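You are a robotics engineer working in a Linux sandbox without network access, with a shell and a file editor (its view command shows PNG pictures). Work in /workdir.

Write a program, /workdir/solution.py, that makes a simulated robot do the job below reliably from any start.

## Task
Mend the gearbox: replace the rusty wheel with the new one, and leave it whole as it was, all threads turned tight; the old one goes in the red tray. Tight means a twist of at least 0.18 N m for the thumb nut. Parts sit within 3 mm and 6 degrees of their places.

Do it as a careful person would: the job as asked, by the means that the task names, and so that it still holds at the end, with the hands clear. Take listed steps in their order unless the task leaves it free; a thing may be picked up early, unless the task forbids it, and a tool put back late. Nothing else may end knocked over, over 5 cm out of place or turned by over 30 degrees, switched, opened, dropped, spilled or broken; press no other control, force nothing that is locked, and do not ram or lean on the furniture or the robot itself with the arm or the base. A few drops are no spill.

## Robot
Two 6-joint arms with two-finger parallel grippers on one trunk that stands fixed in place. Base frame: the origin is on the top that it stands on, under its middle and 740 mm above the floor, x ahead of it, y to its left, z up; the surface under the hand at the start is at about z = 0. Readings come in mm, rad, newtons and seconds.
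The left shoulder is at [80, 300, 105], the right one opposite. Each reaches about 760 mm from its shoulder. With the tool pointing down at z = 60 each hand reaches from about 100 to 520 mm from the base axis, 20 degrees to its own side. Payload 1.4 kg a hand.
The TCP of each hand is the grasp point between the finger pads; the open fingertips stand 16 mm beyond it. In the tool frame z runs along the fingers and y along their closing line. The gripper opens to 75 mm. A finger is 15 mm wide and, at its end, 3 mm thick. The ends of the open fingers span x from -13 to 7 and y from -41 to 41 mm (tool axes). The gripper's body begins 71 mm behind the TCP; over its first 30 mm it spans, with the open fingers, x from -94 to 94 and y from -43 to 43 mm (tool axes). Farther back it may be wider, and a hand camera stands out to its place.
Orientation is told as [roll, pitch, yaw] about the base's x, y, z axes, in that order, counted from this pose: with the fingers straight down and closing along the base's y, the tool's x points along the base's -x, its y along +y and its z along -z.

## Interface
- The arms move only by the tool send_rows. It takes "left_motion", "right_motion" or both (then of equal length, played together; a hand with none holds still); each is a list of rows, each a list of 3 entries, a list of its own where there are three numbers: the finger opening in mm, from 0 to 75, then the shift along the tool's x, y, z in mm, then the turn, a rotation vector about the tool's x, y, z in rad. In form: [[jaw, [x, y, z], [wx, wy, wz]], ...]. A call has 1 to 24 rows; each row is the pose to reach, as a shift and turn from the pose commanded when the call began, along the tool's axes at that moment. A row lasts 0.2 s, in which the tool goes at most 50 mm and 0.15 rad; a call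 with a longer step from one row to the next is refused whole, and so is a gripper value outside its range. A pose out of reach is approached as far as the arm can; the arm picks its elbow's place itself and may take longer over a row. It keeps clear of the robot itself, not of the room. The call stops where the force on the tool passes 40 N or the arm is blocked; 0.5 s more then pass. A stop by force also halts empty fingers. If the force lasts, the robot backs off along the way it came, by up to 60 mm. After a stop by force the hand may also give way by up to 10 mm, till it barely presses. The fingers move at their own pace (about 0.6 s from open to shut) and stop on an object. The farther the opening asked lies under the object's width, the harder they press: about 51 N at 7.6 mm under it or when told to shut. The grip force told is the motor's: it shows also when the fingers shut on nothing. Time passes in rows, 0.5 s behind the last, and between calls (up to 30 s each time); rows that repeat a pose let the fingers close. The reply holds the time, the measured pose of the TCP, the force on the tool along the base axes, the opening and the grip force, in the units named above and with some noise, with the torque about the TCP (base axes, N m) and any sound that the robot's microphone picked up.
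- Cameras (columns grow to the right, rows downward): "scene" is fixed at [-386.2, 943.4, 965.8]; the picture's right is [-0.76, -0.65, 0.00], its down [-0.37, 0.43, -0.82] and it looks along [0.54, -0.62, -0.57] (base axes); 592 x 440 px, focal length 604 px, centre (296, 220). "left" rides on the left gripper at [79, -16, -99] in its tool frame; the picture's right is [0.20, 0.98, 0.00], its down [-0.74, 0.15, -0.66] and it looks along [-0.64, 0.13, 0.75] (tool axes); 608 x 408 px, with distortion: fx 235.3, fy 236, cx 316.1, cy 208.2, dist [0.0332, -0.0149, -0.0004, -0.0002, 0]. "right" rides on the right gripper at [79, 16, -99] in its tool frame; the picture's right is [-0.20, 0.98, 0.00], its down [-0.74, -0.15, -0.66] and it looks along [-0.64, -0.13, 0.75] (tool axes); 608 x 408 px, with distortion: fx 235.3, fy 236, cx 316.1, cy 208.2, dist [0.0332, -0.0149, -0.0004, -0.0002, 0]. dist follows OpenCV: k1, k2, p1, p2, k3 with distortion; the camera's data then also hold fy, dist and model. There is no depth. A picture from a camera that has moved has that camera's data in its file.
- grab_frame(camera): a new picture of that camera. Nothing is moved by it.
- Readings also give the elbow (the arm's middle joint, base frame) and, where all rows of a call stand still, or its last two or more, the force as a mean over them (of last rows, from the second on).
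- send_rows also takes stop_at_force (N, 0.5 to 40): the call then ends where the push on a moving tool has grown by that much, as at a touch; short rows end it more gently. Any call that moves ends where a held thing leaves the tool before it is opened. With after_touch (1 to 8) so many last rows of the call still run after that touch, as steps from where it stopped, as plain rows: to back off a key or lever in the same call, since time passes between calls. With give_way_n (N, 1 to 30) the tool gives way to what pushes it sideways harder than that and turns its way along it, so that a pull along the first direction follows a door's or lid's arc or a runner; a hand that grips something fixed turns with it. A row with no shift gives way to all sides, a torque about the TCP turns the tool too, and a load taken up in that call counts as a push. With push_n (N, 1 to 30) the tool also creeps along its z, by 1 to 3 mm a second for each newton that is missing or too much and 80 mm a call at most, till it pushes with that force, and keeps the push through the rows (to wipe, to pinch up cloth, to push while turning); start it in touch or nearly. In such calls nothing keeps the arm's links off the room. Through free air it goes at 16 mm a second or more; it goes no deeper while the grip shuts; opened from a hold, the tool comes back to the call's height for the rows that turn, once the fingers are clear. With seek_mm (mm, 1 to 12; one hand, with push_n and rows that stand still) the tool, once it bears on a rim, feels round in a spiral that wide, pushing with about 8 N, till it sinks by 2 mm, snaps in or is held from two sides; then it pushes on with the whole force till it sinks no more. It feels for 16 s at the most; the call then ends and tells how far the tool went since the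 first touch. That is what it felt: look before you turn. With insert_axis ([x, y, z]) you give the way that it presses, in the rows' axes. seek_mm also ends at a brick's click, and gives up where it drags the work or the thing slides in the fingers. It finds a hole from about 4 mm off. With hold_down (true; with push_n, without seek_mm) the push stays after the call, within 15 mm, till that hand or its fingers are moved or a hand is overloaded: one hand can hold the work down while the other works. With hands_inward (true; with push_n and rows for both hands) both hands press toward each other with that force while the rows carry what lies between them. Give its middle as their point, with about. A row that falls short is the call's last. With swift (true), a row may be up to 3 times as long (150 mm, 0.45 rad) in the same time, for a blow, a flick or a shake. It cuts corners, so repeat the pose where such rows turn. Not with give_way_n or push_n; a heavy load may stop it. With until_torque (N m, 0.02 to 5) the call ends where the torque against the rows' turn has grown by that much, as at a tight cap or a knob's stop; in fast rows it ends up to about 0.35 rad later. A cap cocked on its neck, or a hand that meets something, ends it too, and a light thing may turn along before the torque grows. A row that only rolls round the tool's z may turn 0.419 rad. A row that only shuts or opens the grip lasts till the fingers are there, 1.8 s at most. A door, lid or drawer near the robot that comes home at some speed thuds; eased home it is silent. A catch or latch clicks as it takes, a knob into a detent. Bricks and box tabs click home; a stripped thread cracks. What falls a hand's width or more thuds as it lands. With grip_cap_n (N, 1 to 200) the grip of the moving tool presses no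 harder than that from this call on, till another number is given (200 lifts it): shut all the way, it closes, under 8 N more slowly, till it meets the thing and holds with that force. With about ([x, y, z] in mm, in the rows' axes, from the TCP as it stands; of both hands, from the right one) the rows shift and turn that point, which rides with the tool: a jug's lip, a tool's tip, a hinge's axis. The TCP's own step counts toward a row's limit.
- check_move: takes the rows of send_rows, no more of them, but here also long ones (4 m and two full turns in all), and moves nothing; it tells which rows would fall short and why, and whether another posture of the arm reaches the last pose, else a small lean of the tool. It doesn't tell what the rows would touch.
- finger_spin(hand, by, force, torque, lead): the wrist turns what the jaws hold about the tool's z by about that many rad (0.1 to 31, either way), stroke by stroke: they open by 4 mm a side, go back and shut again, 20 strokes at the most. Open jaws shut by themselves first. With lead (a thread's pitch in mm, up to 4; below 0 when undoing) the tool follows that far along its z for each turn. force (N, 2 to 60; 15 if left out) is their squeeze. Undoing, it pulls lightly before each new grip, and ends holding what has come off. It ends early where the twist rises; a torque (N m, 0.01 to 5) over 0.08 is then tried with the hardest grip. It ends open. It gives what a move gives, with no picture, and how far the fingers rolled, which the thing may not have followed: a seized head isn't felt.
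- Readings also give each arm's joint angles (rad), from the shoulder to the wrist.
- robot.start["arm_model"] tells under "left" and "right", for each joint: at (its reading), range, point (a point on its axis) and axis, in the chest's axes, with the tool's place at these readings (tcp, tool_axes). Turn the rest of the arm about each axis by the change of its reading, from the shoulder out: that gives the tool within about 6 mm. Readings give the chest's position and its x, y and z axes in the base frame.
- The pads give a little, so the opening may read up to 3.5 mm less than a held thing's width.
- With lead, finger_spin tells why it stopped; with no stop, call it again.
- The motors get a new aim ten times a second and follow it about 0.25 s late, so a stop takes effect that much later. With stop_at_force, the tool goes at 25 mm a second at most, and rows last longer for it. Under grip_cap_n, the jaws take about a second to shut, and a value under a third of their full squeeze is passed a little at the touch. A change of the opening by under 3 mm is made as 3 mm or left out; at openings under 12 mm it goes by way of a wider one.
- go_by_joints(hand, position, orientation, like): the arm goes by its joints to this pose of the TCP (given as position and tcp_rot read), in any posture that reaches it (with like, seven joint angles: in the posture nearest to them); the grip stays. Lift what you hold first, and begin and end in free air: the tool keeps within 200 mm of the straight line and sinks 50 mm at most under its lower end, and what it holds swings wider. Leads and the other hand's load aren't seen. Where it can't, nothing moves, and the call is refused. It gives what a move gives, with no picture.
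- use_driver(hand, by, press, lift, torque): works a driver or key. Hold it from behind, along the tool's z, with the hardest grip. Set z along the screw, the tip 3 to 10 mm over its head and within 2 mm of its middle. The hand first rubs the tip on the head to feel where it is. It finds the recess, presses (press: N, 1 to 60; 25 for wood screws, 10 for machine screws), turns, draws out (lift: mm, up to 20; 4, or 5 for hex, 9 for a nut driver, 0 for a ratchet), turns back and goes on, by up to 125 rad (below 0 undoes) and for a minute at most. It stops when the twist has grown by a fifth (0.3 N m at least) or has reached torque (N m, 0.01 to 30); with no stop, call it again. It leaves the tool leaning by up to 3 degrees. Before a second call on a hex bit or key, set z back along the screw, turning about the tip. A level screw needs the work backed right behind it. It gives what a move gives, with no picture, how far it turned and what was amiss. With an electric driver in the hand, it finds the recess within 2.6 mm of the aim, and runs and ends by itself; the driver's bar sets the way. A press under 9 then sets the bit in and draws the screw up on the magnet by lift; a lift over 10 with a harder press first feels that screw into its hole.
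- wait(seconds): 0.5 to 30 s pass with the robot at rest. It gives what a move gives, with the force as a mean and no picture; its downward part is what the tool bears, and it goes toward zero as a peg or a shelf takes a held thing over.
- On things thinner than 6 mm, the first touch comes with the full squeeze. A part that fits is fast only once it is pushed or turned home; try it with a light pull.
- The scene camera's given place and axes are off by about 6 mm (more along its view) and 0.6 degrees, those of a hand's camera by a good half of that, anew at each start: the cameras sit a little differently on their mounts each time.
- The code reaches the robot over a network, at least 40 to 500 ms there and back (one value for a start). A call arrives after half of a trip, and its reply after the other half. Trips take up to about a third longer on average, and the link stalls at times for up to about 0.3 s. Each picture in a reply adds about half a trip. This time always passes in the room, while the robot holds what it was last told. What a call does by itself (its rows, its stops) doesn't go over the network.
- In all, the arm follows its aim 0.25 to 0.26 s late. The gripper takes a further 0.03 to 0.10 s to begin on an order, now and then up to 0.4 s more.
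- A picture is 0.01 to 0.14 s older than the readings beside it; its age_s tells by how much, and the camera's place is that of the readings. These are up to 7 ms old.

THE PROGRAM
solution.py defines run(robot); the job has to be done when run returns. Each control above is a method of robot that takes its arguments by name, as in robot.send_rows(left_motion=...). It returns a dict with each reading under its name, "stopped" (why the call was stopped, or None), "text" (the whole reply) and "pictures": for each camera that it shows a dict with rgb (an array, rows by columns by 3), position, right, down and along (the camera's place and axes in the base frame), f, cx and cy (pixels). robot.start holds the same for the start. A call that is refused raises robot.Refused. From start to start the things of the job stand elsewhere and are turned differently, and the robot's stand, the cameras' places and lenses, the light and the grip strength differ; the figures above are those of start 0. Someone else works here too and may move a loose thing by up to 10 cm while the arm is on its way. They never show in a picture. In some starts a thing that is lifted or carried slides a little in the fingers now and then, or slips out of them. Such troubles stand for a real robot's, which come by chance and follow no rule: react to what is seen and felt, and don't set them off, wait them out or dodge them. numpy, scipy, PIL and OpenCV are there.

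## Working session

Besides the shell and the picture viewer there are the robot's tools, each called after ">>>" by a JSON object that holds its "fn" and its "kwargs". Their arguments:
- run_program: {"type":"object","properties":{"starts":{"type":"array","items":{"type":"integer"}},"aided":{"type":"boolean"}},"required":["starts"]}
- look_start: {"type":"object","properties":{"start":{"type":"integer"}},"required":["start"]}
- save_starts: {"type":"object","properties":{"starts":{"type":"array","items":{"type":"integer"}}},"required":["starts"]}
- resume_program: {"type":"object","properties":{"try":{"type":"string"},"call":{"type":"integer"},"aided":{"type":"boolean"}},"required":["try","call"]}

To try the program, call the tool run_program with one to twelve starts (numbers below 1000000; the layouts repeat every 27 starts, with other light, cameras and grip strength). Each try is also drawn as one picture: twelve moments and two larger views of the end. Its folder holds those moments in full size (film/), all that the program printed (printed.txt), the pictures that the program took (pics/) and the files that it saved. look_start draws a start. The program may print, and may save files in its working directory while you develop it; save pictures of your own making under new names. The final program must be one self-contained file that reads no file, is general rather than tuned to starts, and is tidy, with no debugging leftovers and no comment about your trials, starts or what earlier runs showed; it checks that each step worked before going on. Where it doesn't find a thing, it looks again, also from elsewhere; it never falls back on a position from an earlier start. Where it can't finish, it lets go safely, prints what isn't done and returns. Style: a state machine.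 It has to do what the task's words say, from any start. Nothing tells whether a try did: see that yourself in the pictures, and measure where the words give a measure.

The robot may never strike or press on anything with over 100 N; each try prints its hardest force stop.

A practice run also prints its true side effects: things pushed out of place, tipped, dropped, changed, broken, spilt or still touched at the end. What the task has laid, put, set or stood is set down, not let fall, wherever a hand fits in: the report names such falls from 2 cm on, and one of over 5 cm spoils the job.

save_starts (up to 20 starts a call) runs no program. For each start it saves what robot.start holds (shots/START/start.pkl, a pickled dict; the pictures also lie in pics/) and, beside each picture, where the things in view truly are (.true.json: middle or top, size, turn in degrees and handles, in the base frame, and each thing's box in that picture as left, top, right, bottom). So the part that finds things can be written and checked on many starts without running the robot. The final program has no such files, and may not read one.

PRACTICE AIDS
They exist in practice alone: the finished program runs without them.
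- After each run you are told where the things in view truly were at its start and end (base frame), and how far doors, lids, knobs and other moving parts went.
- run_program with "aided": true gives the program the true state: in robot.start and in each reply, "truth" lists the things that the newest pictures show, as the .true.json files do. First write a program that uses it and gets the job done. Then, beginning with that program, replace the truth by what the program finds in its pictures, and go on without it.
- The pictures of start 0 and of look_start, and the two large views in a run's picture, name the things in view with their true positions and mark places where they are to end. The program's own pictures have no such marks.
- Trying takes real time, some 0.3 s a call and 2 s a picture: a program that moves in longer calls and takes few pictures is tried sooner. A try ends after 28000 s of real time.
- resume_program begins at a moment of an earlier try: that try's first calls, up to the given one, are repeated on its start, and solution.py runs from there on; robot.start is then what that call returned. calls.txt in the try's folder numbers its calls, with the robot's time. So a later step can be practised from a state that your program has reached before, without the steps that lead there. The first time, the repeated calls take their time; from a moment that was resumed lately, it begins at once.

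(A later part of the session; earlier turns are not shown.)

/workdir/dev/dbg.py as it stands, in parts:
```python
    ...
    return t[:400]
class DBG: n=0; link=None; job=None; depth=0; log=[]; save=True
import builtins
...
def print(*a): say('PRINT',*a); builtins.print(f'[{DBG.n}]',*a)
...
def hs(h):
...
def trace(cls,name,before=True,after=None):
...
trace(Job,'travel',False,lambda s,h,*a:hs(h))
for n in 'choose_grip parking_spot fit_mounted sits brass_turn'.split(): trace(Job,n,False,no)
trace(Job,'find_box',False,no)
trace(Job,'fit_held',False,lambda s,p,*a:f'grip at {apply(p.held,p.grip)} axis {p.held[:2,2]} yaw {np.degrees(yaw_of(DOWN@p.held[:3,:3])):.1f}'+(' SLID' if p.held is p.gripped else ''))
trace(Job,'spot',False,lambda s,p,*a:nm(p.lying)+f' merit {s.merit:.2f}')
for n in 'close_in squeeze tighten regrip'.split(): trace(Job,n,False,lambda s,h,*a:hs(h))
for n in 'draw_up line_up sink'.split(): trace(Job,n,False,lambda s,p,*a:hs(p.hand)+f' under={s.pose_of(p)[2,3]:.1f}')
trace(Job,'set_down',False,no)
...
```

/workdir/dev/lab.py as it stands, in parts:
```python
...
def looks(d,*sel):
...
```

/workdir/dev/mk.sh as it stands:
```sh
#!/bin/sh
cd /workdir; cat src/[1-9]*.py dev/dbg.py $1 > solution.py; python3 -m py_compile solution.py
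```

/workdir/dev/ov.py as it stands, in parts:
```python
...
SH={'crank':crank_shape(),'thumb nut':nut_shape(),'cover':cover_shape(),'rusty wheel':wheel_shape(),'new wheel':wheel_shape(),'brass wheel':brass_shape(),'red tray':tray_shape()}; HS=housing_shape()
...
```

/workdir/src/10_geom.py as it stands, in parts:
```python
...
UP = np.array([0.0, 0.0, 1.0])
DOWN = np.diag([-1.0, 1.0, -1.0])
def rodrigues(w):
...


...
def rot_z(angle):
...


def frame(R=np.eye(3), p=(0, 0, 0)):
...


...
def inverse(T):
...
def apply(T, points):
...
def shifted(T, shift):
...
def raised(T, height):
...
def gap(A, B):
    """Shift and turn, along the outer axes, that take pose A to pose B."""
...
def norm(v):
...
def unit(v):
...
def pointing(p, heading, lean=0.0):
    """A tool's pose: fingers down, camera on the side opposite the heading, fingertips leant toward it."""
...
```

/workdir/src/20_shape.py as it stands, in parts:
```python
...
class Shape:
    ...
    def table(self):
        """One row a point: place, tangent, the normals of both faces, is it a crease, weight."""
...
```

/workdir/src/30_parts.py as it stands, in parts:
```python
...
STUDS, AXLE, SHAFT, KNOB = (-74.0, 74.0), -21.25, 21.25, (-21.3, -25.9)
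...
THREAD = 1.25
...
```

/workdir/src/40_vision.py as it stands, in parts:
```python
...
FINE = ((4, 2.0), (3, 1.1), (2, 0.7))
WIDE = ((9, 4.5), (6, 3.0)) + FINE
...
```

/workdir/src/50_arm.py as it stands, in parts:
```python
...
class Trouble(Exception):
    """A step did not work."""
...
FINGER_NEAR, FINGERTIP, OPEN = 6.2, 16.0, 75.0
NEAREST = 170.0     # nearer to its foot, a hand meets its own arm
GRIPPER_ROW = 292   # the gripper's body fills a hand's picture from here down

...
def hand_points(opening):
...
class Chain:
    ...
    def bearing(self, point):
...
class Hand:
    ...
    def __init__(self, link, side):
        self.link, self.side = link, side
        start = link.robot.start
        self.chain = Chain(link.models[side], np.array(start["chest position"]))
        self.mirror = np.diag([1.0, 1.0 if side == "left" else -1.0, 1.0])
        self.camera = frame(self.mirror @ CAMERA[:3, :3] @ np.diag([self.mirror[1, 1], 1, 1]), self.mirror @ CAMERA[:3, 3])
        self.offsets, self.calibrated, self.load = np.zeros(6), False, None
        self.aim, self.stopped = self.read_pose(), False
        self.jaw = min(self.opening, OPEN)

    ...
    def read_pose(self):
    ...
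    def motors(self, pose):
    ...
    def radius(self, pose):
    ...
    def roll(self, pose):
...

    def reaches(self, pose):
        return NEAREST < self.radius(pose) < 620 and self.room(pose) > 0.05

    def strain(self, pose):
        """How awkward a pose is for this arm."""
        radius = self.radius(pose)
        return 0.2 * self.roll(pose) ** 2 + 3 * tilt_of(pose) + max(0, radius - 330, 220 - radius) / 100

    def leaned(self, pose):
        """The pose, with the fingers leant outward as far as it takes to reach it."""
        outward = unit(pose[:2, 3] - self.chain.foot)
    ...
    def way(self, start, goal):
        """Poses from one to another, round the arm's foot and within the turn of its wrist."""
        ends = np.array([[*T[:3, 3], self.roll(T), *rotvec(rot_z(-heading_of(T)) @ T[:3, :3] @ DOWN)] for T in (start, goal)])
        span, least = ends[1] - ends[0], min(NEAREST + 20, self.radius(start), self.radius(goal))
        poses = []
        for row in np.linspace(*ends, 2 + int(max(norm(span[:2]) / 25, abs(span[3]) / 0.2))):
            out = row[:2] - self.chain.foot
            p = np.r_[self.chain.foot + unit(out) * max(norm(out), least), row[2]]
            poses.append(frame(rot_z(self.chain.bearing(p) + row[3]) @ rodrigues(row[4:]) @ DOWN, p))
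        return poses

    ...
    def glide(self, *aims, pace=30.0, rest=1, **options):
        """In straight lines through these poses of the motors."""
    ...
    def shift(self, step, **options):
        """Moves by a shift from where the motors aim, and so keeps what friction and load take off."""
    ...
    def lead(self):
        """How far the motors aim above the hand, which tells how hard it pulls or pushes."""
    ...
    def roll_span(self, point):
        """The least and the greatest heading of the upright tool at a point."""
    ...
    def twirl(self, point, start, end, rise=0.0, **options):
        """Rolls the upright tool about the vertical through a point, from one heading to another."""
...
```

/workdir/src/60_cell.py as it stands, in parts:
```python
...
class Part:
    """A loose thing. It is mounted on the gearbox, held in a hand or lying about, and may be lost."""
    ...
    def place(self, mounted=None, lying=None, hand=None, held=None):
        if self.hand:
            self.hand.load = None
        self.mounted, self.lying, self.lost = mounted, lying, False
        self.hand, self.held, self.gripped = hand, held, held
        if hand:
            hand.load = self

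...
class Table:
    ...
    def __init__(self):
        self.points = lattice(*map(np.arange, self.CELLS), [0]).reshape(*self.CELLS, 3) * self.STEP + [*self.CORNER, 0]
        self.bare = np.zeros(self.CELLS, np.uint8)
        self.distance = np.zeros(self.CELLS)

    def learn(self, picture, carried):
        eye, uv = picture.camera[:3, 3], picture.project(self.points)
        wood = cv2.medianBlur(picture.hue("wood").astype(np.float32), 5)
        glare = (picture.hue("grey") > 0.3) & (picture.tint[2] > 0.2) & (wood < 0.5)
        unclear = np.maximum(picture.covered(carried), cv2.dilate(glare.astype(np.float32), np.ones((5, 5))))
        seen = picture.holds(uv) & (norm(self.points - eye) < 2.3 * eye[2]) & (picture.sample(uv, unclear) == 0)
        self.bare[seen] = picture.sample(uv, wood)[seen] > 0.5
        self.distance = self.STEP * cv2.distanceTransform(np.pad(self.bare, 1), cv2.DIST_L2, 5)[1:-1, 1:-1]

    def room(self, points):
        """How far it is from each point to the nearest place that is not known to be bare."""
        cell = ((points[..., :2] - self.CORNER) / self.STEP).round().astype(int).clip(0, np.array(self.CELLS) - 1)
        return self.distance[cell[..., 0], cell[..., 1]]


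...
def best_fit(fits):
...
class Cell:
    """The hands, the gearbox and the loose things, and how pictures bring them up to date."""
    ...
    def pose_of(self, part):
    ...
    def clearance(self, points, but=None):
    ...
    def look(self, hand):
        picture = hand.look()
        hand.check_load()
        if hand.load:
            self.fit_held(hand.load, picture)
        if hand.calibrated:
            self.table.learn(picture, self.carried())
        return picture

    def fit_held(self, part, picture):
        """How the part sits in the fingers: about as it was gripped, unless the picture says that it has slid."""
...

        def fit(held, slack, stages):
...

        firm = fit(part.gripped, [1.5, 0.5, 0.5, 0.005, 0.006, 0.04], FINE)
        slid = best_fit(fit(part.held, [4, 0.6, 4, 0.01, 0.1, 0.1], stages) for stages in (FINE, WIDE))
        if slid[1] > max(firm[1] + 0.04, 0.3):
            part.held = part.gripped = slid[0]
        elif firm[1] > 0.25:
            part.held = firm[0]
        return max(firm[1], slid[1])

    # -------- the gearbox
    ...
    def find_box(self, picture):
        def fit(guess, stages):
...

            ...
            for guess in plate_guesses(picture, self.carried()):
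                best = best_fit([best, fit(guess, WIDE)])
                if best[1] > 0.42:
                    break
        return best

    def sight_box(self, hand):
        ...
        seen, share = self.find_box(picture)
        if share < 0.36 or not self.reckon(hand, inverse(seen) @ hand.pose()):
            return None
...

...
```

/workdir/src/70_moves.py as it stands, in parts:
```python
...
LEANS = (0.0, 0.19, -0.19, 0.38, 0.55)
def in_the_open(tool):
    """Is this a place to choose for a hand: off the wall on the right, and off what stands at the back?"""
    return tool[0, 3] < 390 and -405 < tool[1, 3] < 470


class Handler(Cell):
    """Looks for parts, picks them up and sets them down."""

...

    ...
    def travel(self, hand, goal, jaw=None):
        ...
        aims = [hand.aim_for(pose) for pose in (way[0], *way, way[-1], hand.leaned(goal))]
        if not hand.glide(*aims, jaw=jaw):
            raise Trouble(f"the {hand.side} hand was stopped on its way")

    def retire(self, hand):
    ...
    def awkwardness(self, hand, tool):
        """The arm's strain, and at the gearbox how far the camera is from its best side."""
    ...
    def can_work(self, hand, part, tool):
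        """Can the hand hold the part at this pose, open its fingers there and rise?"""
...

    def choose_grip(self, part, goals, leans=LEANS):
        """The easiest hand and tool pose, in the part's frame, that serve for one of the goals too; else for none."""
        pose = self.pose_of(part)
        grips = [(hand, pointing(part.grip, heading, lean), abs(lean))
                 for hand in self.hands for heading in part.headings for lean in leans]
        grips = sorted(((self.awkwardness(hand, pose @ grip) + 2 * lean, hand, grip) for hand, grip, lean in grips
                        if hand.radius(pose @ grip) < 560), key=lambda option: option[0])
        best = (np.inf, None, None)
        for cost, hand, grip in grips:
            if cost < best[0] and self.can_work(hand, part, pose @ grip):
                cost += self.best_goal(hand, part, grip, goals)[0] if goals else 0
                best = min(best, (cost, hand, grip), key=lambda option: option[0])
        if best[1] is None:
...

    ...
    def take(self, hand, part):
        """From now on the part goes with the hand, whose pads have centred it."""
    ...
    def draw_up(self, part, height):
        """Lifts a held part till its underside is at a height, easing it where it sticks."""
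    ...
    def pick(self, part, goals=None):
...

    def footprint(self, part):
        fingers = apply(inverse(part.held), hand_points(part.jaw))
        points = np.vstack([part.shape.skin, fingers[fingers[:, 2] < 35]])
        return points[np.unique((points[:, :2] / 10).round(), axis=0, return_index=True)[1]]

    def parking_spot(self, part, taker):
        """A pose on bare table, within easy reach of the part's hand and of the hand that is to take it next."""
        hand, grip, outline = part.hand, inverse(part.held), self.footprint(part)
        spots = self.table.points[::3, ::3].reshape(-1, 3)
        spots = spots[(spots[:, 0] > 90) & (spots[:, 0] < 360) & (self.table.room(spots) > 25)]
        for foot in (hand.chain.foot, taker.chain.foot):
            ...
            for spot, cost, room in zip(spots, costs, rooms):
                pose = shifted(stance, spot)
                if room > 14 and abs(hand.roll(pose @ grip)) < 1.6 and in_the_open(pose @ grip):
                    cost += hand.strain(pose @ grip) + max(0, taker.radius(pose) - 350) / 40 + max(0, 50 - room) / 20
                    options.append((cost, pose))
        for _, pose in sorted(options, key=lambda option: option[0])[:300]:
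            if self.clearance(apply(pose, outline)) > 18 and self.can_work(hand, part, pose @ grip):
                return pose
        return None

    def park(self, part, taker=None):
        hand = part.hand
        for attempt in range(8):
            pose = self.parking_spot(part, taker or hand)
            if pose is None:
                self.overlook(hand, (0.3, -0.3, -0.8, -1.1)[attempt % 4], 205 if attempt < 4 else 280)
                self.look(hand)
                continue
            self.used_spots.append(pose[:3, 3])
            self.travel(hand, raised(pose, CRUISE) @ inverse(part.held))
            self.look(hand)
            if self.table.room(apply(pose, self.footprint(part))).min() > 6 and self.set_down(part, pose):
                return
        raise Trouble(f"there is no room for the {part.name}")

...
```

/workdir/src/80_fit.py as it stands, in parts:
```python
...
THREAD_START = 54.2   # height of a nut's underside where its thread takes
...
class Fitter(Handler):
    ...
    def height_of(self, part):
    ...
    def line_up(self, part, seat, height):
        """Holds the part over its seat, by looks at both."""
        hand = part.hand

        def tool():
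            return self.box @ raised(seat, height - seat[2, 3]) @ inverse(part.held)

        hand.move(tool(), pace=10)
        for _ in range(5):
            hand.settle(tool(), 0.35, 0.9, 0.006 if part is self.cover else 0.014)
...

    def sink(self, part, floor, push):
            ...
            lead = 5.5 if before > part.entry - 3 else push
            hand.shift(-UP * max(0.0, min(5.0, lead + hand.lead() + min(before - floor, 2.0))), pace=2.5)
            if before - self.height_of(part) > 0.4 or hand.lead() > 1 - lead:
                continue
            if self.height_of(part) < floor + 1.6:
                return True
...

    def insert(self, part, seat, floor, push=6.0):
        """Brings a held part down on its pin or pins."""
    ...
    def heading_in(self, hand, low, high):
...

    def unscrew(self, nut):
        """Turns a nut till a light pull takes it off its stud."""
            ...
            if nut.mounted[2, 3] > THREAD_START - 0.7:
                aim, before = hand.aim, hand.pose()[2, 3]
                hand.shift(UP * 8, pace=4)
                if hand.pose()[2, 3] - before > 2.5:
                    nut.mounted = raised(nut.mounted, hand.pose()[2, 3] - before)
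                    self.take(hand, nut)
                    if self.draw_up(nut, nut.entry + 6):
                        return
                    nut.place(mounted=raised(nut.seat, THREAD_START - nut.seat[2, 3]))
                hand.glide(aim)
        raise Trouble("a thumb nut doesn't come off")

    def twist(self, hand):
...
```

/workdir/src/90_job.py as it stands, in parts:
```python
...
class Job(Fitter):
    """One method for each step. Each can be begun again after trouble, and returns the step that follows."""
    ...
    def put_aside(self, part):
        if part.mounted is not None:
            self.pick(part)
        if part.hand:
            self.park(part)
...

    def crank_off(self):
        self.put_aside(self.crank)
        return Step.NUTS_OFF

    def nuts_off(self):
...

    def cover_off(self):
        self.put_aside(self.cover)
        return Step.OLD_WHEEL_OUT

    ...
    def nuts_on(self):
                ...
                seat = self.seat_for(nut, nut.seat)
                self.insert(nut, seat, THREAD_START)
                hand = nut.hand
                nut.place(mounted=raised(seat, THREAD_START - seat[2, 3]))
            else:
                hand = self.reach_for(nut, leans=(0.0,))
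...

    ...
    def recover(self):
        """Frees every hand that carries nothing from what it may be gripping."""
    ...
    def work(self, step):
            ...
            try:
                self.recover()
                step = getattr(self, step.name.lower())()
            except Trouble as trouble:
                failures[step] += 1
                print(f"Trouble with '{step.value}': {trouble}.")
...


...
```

```bash
cd /workdir && python3 - <<'EOF'
def sub(p,*pairs):
    s=open(p).read()
    for a,b in zip(pairs[::2],pairs[1::2]):
        assert s.count(a)==1,(p,a,s.count(a))
        s=s.replace(a,b)
    open(p,'w').write(s)
sub('src/50_arm.py',
"NEAREST = 170.0     # nearer to its foot, a hand meets its own arm\n","",
"""        self.aim, self.stopped = self.read_pose(), False
""","""        self.aim, self.stopped, self.shunned = self.read_pose(), False, []
""",
"""    def reaches(self, pose):
        return NEAREST < self.radius(pose) < 620 and self.room(pose) > 0.05
""",'''    def reaches(self, pose):
        """Is the pose within the joints' ranges, off the robot itself, and none that the arm has failed to get to?"""
        q = self.motors(pose)
        if q is None or self.chain.room(q) < 0.05 or any(norm(gap(pose, T) * [1, 1, 0.3, 99, 99, 99]) < 25 for T in self.shunned):
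            return False
        T = self.chain.pose(q)
        lean = T[:2, 2] @ unit(T[:2, 3] - self.chain.foot)
        nearest = 174 + 105 * lean - 25 * abs(np.sin(self.roll(T))) - 0.5 * np.clip(T[2, 3] - 60, 0, 40)
        return nearest < self.radius(T) < 620 and norm(T[:2, 3]) > 125
''',
'''        """Poses from one to another, round the arm's foot and within the turn of its wrist."""''',
'''        """Poses from one to another, round the trunk and the arm's foot and within the turn of its wrist."""''',
"""        span, least = ends[1] - ends[0], min(NEAREST + 20, self.radius(start), self.radius(goal))
        poses = []
        for row in np.linspace(*ends, 2 + int(max(norm(span[:2]) / 25, abs(span[3]) / 0.2))):
            out = row[:2] - self.chain.foot
            p = np.r_[self.chain.foot + unit(out) * max(norm(out), least), row[2]]
            poses.append(frame(rot_z(self.chain.bearing(p) + row[3]) @ rodrigues(row[4:]) @ DOWN, p))
""","""        span, poses = ends[1] - ends[0], []
        for row in np.linspace(*ends, 2 + int(max(norm(span[:2]) / 25, abs(span[3]) / 0.2))):
            for centre, wide in ((np.zeros(2), 190), (self.chain.foot, 210)):
                out = row[:2] - centre
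                row[:2] = centre + unit(out) * max(norm(out), min(wide, *norm(ends[:, :2] - centre)))
            poses.append(frame(rot_z(self.chain.bearing(row) + row[3]) @ rodrigues(row[4:]) @ DOWN, row[:3]))
""")
sub('src/60_cell.py',
"self.hand, self.held, self.gripped = hand, held, held","self.hand, self.held, self.gripped = hand, held, None",
"""        self.bare = np.zeros(self.CELLS, np.uint8)
        self.distance = np.zeros(self.CELLS)
""","""        self.bare, self.distance = np.zeros(self.CELLS, np.uint8), np.zeros(self.CELLS)
        self.reserve([])

    def cells(self, points):
        return ((points[..., :2] - self.CORNER) / self.STEP).round().astype(np.int32).clip(0, np.array(self.CELLS) - 1)

    def reserve(self, outlines):
        \"\"\"From now on these patches, and no others, are kept free.\"\"\"
        self.open = np.ones(self.CELLS, np.uint8)
        for points in outlines:
            cv2.fillConvexPoly(self.open, cv2.convexHull(self.cells(points)[:, ::-1].astype(np.int32)), 0)
        self.measure()

    def measure(self):
        self.distance = self.STEP * cv2.distanceTransform(np.pad(self.bare * self.open, 1), cv2.DIST_L2, 5)[1:-1, 1:-1]
""",
"""        self.distance = self.STEP * cv2.distanceTransform(np.pad(self.bare, 1), cv2.DIST_L2, 5)[1:-1, 1:-1]
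""","""        self.measure()
""",
"""        cell = ((points[..., :2] - self.CORNER) / self.STEP).round().astype(int).clip(0, np.array(self.CELLS) - 1)
""","""        cell = self.cells(points)
""",
"""        firm = fit(part.gripped, [1.5, 0.5, 0.5, 0.005, 0.006, 0.04], FINE)
        slid = best_fit(fit(part.held, [4, 0.6, 4, 0.01, 0.1, 0.1], stages) for stages in (FINE, WIDE))
        if slid[1] > max(firm[1] + 0.04, 0.3):
            part.held = part.gripped = slid[0]
        elif firm[1] > 0.25:
            part.held = firm[0]
        return max(firm[1], slid[1])
""","""        fresh = part.gripped is None
        before = part.held if fresh else part.gripped
        firm = fit(before, [1.5 if fresh else 0.5, 0.5, 0.5, 0.005, 0.006, 0.04], FINE)
        slid = best_fit(fit(before, [0.5, 0.5, 5, 0.01, 0.1, 0.1], stages) for stages in (FINE, WIDE))
        strained = not fresh and norm(apply(firm[0], part.grip) - apply(before, part.grip)) > 0.9
        if slid[1] > max(firm[1] + (-0.02 if strained else 0.05), 0.3):
            part.held = part.gripped = slid[0]
        elif firm[1] > 0.25:
            part.held, part.gripped = firm[0], firm[0] if fresh else before
        return max(firm[1], slid[1])
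""",
"""                best = best_fit([best, fit(guess, WIDE)])
                if best[1] > 0.42:
""","""                pose, share = fit(guess, WIDE)
                best = best_fit([best, (pose, share), *([fit(pose, WIDE)] if share > 0.2 else [])])
                if best[1] > 0.42:
""",
"if share < 0.36 or","if share < 0.38 or")
sub('src/70_moves.py',
'''    """Is this a place to choose for a hand: off the wall on the right, and off what stands at the back?"""
    return tool[0, 3] < 390 and -405 < tool[1, 3] < 470''',
'''    """Is this a place to choose for a hand: off the trunk, the wall on the right and what stands at the back?"""
    return 120 < tool[0, 3] < 390 and -405 < tool[1, 3] < 470 and norm(tool[:2, 3]) > 170''',
"""        if not hand.glide(*aims, jaw=jaw):
""","""        if not hand.glide(*aims, jaw=jaw):
            hand.shunned.append(goal)
""",
"""    def choose_grip(self, part, goals, leans=LEANS):
        \"\"\"The easiest hand and tool pose, in the part's frame, that serve for one of the goals too; else for none.\"\"\"
        pose = self.pose_of(part)
        grips = [(hand, pointing(part.grip, heading, lean), abs(lean))
                 for hand in self.hands for heading in part.headings for lean in leans]
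        grips = sorted(((self.awkwardness(hand, pose @ grip) + 2 * lean, hand, grip) for hand, grip, lean in grips
                        if hand.radius(pose @ grip) < 560), key=lambda option: option[0])
        best = (np.inf, None, None)
        for cost, hand, grip in grips:
""","""    def grips(self, part, hands, leans=LEANS):
        \"\"\"Cost, hand and tool pose in the part's frame of the ways to take a part, the easiest first.\"\"\"
        pose = self.pose_of(part)
        grips = [(hand, pointing(part.grip, heading, lean), abs(lean))
                 for hand in hands for heading in part.headings for lean in leans]
        return sorted(((self.awkwardness(hand, pose @ grip) + 2 * lean, hand, grip) for hand, grip, lean in grips
                       if hand.radius(pose @ grip) < 560), key=cost_of)

    def choose_grip(self, part, goals, leans=LEANS):
        \"\"\"The easiest hand and grip that serve for one of the goals too; else for none.\"\"\"
        pose, best = self.pose_of(part), (np.inf, None, None)
        for cost, hand, grip in self.grips(part, self.hands, leans):
""",
"best = min(best, (cost, hand, grip), key=lambda option: option[0])","best = min(best, (cost, hand, grip), key=cost_of)",
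"""                         key=lambda option: option[0])
        return next(""","""                         key=cost_of)
        return next(""",
"""class Handler(Cell):""","""def cost_of(option):
    return option[0]


class Handler(Cell):""",
"""    def footprint(self, part):
        fingers = apply(inverse(part.held), hand_points(part.jaw))
""","""    def footprint(self, part, grip):
        fingers = apply(grip, hand_points(part.jaw))
""",
"""    def parking_spot(self, part, taker):
        \"\"\"A pose on bare table, within easy reach of the part's hand and of the hand that is to take it next.\"\"\"
        hand, grip, outline = part.hand, inverse(part.held), self.footprint(part)
        spots = self.table.points[::3, ::3].reshape(-1, 3)
""","""    def parking_spot(self, part, hand, grip, taker):
        \"\"\"Cost and pose on bare table, within easy reach of the part's hand and of the hand that is to take it next.\"\"\"
        outline, spots = self.footprint(part, grip), self.table.points[::3, ::3].reshape(-1, 3)
""",
"""                pose = shifted(stance, spot)
                if room > 14 and abs(hand.roll(pose @ grip)) < 1.6 and in_the_open(pose @ grip):
                    cost += hand.strain(pose @ grip) + max(0, taker.radius(pose) - 350) / 40 + max(0, 50 - room) / 20
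                    options.append((cost, pose))
        for _, pose in sorted(options, key=lambda option: option[0])[:300]:
            if self.clearance(apply(pose, outline)) > 18 and self.can_work(hand, part, pose @ grip):
                return pose
        return None
""","""                pose = shifted(stance, spot)
                tool = pose @ grip
                if room > 14 and abs(hand.roll(tool)) < 1.6 and hand.radius(tool) > 205 and in_the_open(tool):
                    cost += hand.strain(tool) + max(0, taker.radius(pose) - 350) / 40 + max(0, 50 - room) / 20
                    options.append((cost, pose))
        for cost, pose in sorted(options, key=cost_of)[:300]:
            if self.clearance(apply(pose, outline)) > 18 and self.can_work(hand, part, pose @ grip):
                return cost, pose
        return np.inf, None

    def berth(self, part):
        \"\"\"The best pose on the table for a part that is yet to be taken, and the patch that it needs there.\"\"\"
        options = [(np.inf, [], [])]
        for hand in self.hands:
            for effort, _, grip in self.grips(part, [hand]):
                if hand.reaches(self.pose_of(part) @ grip):
                    cost, pose = self.parking_spot(part, hand, grip, hand)
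                    if pose is not None:
                        options.append((effort + cost, [pose], [apply(pose, self.footprint(part, grip))]))
                    break
        return min(options, key=cost_of)[1:]
""",
"""        hand = part.hand
        for attempt in range(8):
            pose = self.parking_spot(part, taker or hand)
            if pose is None:
""","""        hand = part.hand
        for attempt in range(8):
            pose = self.parking_spot(part, hand, inverse(part.held), taker or hand)[1]
            if pose is None:
                if attempt == 4:
                    self.table.reserve([])
""",
"apply(pose, self.footprint(part))","apply(pose, self.footprint(part, inverse(part.held)))")
sub('src/80_fit.py',
"min(before - floor, 2.0)","np.clip(before - floor, 0, 2)",
"if self.height_of(part) < floor + 1.6:","if self.height_of(part) < floor + min(3.0, (part.entry - floor) / 2):",
"""                aim, before = hand.aim, hand.pose()[2, 3]
                hand.shift(UP * 8, pace=4)
                if hand.pose()[2, 3] - before > 2.5:
                    nut.mounted = raised(nut.mounted, hand.pose()[2, 3] - before)
                    self.take(hand, nut)
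                    if self.draw_up(nut, nut.entry + 6):
                        return
                    nut.place(mounted=raised(nut.seat, THREAD_START - nut.seat[2, 3]))
                hand.glide(aim)
        raise Trouble("a thumb nut doesn't come off")
""","""                aim, lifted = hand.aim, self.tug(hand)
                if lifted:
                    nut.mounted = raised(nut.mounted, lifted)
                    self.take(hand, nut)
                    if self.draw_up(nut, nut.entry + 6):
                        return
                    nut.place(mounted=raised(nut.seat, THREAD_START - nut.seat[2, 3]))
                    hand.glide(aim)
        raise Trouble("a thumb nut doesn't come off")

    def start_thread(self, nut, seat):
        \"\"\"Sets a held nut on its stud, turns it back and then on, and tries whether its thread has taken.\"\"\"
        hand = nut.hand
        self.insert(nut, seat, THREAD_START)
        point = apply(self.box @ raised(seat, THREAD_START - seat[2, 3]), nut.grip)
        point[2] = hand.pose()[2, 3] - 3
        low, high = hand.roll_span(point)
        rise = (high - low) / (2 * np.pi) * THREAD
        hand.twirl(point, self.heading_in(hand, low, high), high)
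        hand.twirl(point, self.heading_in(hand, low, high), low, -rise)
        if self.tug(hand):
            raise Trouble("a thumb nut's thread hasn't taken")
        nut.place(mounted=raised(seat, THREAD_START - rise - seat[2, 3]))
""",
"""    def unscrew(self, nut):""",'''    def tug(self, hand):
        """Pulls lightly. Returns how far the hand has risen; 0, and goes back, if it is held."""
        aim, before = hand.aim, hand.pose()[2, 3]
        hand.shift(UP * (8.5 - hand.lead()), pace=4)
        if hand.pose()[2, 3] - before > 2.5:
            return hand.pose()[2, 3] - before
        hand.glide(aim)
        return 0.0

    def unscrew(self, nut):''')
sub('src/90_job.py',
"""        if part.mounted is not None:
            self.pick(part)
""","""        if part.mounted is not None:
            self.pick(part, self.berth(part)[0])
""",
"""    def crank_off(self):
""","""    def crank_off(self):
        self.table.reserve([])
        self.table.reserve(self.berth(self.cover)[1])
""",
"""    def cover_off(self):
""","""    def cover_off(self):
        self.table.reserve([])
""",
"""                self.insert(nut, seat, THREAD_START)
                hand = nut.hand
                nut.place(mounted=raised(seat, THREAD_START - seat[2, 3]))
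""","""                hand = nut.hand
                self.start_thread(nut, seat)
""",
"""            try:
                if hand.load:
""","""            try:
                self.recover()
                if hand.load:
""")
sub('dev/dbg.py',
"for n in 'choose_grip parking_spot fit_mounted","trace(Job,'tug',False,lambda s,h,*a:hs(h))\ntrace(Job,'berth',False,no)\nfor n in 'choose_grip parking_spot fit_mounted",
"(' SLID' if p.held is p.gripped else '')","(' SLID' if p.held is p.gripped and not DBG.fresh else '')",
"class DBG: n=0;","class DBG: fresh=False; n=0;",
"trace(Job,'find_box',False,no)","trace(Job,'find_box',False,no)\n_fh=Job.fit_held\ndef fh(self,part,pic):\n    DBG.fresh=part.gripped is None; return _fh(self,part,pic)\nJob.fit_held=fh")
EOF
cat > dev/theld.py <<'EOF'
exec(open('/workdir/dev/ov.py').read().split("if __name__")[0])
# replay fit_held over the logged looks
GR={'crank':(0,0,20.5),'thumb nut':(0,0,19.5),'cover':(*KNOB,24.5),'rusty wheel':(0,0,34),'new wheel':(0,0,34)}
class H:
    def pose(s): return s.T
for d in sys.argv[1:]:
    cur={}
    for p in looks(d):
        h=[q for q in p.D['extra']['parts'] if q['hand']==p.D['side']]
        if not h: cur.pop(p.D['side'],None); continue
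        q=h[0]
        if p.D['side'] not in cur:
            part=Part(q['name'],SH[q['name']],(),1,grip=GR[q['name']]); part.place(hand=H(),held=q['held']); cur[p.D['side']]=part; print(); print(d[-7:],p.n,q['name'],end=': ')
        part=cur[p.D['side']]; part.hand.T=p.tool; fresh=part.gripped is None
        sh=Cell.fit_held(None,part,p); g=apply(part.held,part.grip)
        print(f"({g[0]:.1f},{g[2]:.1f})"+('SLID%d'%p.n if part.held is part.gripped and not fresh else ''),end='')
EOF
export OMP_NUM_THREADS=1; (python3 dev/theld.py 018_start28 018_start46 018_start48 > /tmp/a0 & python3 dev/theld.py 018_start32 018_start38 016_start3 > /tmp/a1; wait); cat /tmp/a0 /tmp/a1 | cut -c1-200
```

```text
start28 39 crank: (-0.2,-0.1)(-0.4,-0.0)
start28 106 thumb nut: (1.3,0.1)
start28 171 thumb nut: (2.2,-0.5)
start28 195 cover: (0.5,-0.7)(0.4,-0.8)
start28 219 rusty wheel: (0.4,0.4)(0.6,0.3)
start28 245 new wheel: (0.8,-0.7)(1.0,-0.6)(1.0,-0.7)(1.0,-0.7)
start28 282 cover: (-0.3,-0.1)(-0.2,-0.1)(-0.2,-0.1)(-0.2,-0.1)(-0.2,-0.1)
start28 325 thumb nut: (-0.0,-0.5)(-0.1,-0.5)(-0.1,-0.5)(-0.1,-0.5)(-0.1,-0.5)(-0.0,-0.4)(-0.2,-1.0)SLID438(-0.2,-1.0)(-0.2,-1.0)(-0.2,-1.0)(-0.2,-0.9)
start46 42 crank: (0.7,-0.0)(0.6,-0.1)
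start46 102 thumb nut: (1.4,-1.3)
start46 168 thumb nut: (-0.6,-0.5)
start46 187 cover: (0.5,-1.2)(0.6,-1.2)
start46 214 rusty wheel: (0.8,0.4)(0.8,0.4)
start46 250 new wheel: (0.9,0.9)(0.8,0.8)(0.8,0.8)(0.8,0.7)(0.8,0.7)(0.8,0.8)(0.8,0.7)(0.8,0.7)
start46 313 cover: (0.4,-0.1)(0.5,-0.1)(0.5,-0.1)(0.5,-0.1)(0.5,-0.1)(0.5,-0.1)(0.5,-0.1)
start46 368 thumb nut: (0.3,-0.0)(0.2,0.0)(0.2,0.0)(0.2,0.1)(0.2,0.0)(0.2,0.0)(0.2,0.0)(0.2,0.1)(0.2,0.0)(0.3,0.1)(0.2,0.0)
start48 45 crank: (0.4,-0.6)(0.3,-0.4)
start48 116 thumb nut: (0.0,-1.3)
start48 188 thumb nut: (1.2,0.6)
start48 210 cover: (-0.0,-0.6)(-0.3,-0.4)
start48 239 rusty wheel: (-0.6,0.0)(-0.7,0.0)
start48 269 new wheel: (-0.2,0.4)(0.0,0.4)(-0.1,0.4)(-0.0,0.4)(-0.1,0.3)
start32 40 crank: (0.4,0.2)(0.3,0.2)
start32 106 thumb nut: (0.3,-1.8)
start32 163 thumb nut: (0.5,0.7)
start32 189 cover: (0.3,-0.3)(0.1,-0.3)
start32 211 rusty wheel: (0.6,-1.8)(0.6,-1.8)
start32 232 new wheel: (0.0,-0.6)(0.2,-0.4)(0.2,-0.4)(0.2,-0.6)(0.0,-0.6)(-0.1,-0.6)(0.0,-0.6)(0.2,-0.6)(0.2,-0.5)(-0.1,-0.7)(0.2,-0.5)(0.0,-0.6)(0.2,-0.5)(0.1,-0.4)(0.1,-0.4)(-0.1,-0.6)
start32 371 cover: (-0.3,-0.5)(-0.0,-0.6)(-0.0,-0.6)(-0.0,-0.6)
start32 406 thumb nut: (-0.2,0.0)(-0.1,-0.1)(-0.2,-0.1)(-0.2,-0.1)(-0.2,-0.1)(-0.2,-0.1)(-0.2,-0.1)(-0.2,-0.1)(-0.2,-0.1)(-0.2,-0.1)(-0.2,-0.1)(-0.2,-0.1)(-0.3,-0.1)(-0.2,-0.1)(-0.2,-0.8)SLID584(-0.3,
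start38 62 crank: (-0.2,-0.2)(-0.4,-0.1)
start38 128 thumb nut: (1.4,0.1)
start38 189 thumb nut: (-0.5,-0.1)
start38 206 cover: (0.3,-0.4)(0.2,-0.3)
start38 226 rusty wheel: (-0.4,-0.0)(-0.3,0.0)
_start3 40 crank: (0.2,-0.0)(0.1,0.1)
_start3 106 thumb nut: (0.0,0.0)
_start3 172 thumb nut: (-0.4,-0.4)
_start3 203 cover: (-0.2,0.0)(-0.3,0.1)
_start3 230 rusty wheel: (-0.9,-0.8)(-0.8,-0.8)(-0.8,-0.8)
_start3 257 new wheel: (-0.3,-0.7)(-0.2,-0.7)(-0.2,-0.7)(-0.2,-0.7)
_start3 288 cover: (-0.1,-0.3)(0.0,-0.3)(-0.0,-0.3)
_start3 322 thumb nut: (-0.0,-1.0)(-0.1,-1.1)(0.0,-1.0)(-0.1,-1.0)
_start3 410 thumb nut: (-0.1,-0.1)(-0.3,-0.1)(-0.2,-0.1)(-0.2,-0.1)(-0.2,-0.1)(-0.2,-0.1)(-0.3,-0.1)
_start3 536 crank: (-0.1,-0.2)(-0.1,-0.1)(-0.2,-0.2)(-0.2,-0.1)(-0.2,-0.1)(-0.2,-0.1)
```

```bash
cd /workdir && sh dev/mk.sh
```

```text
(no output)
```

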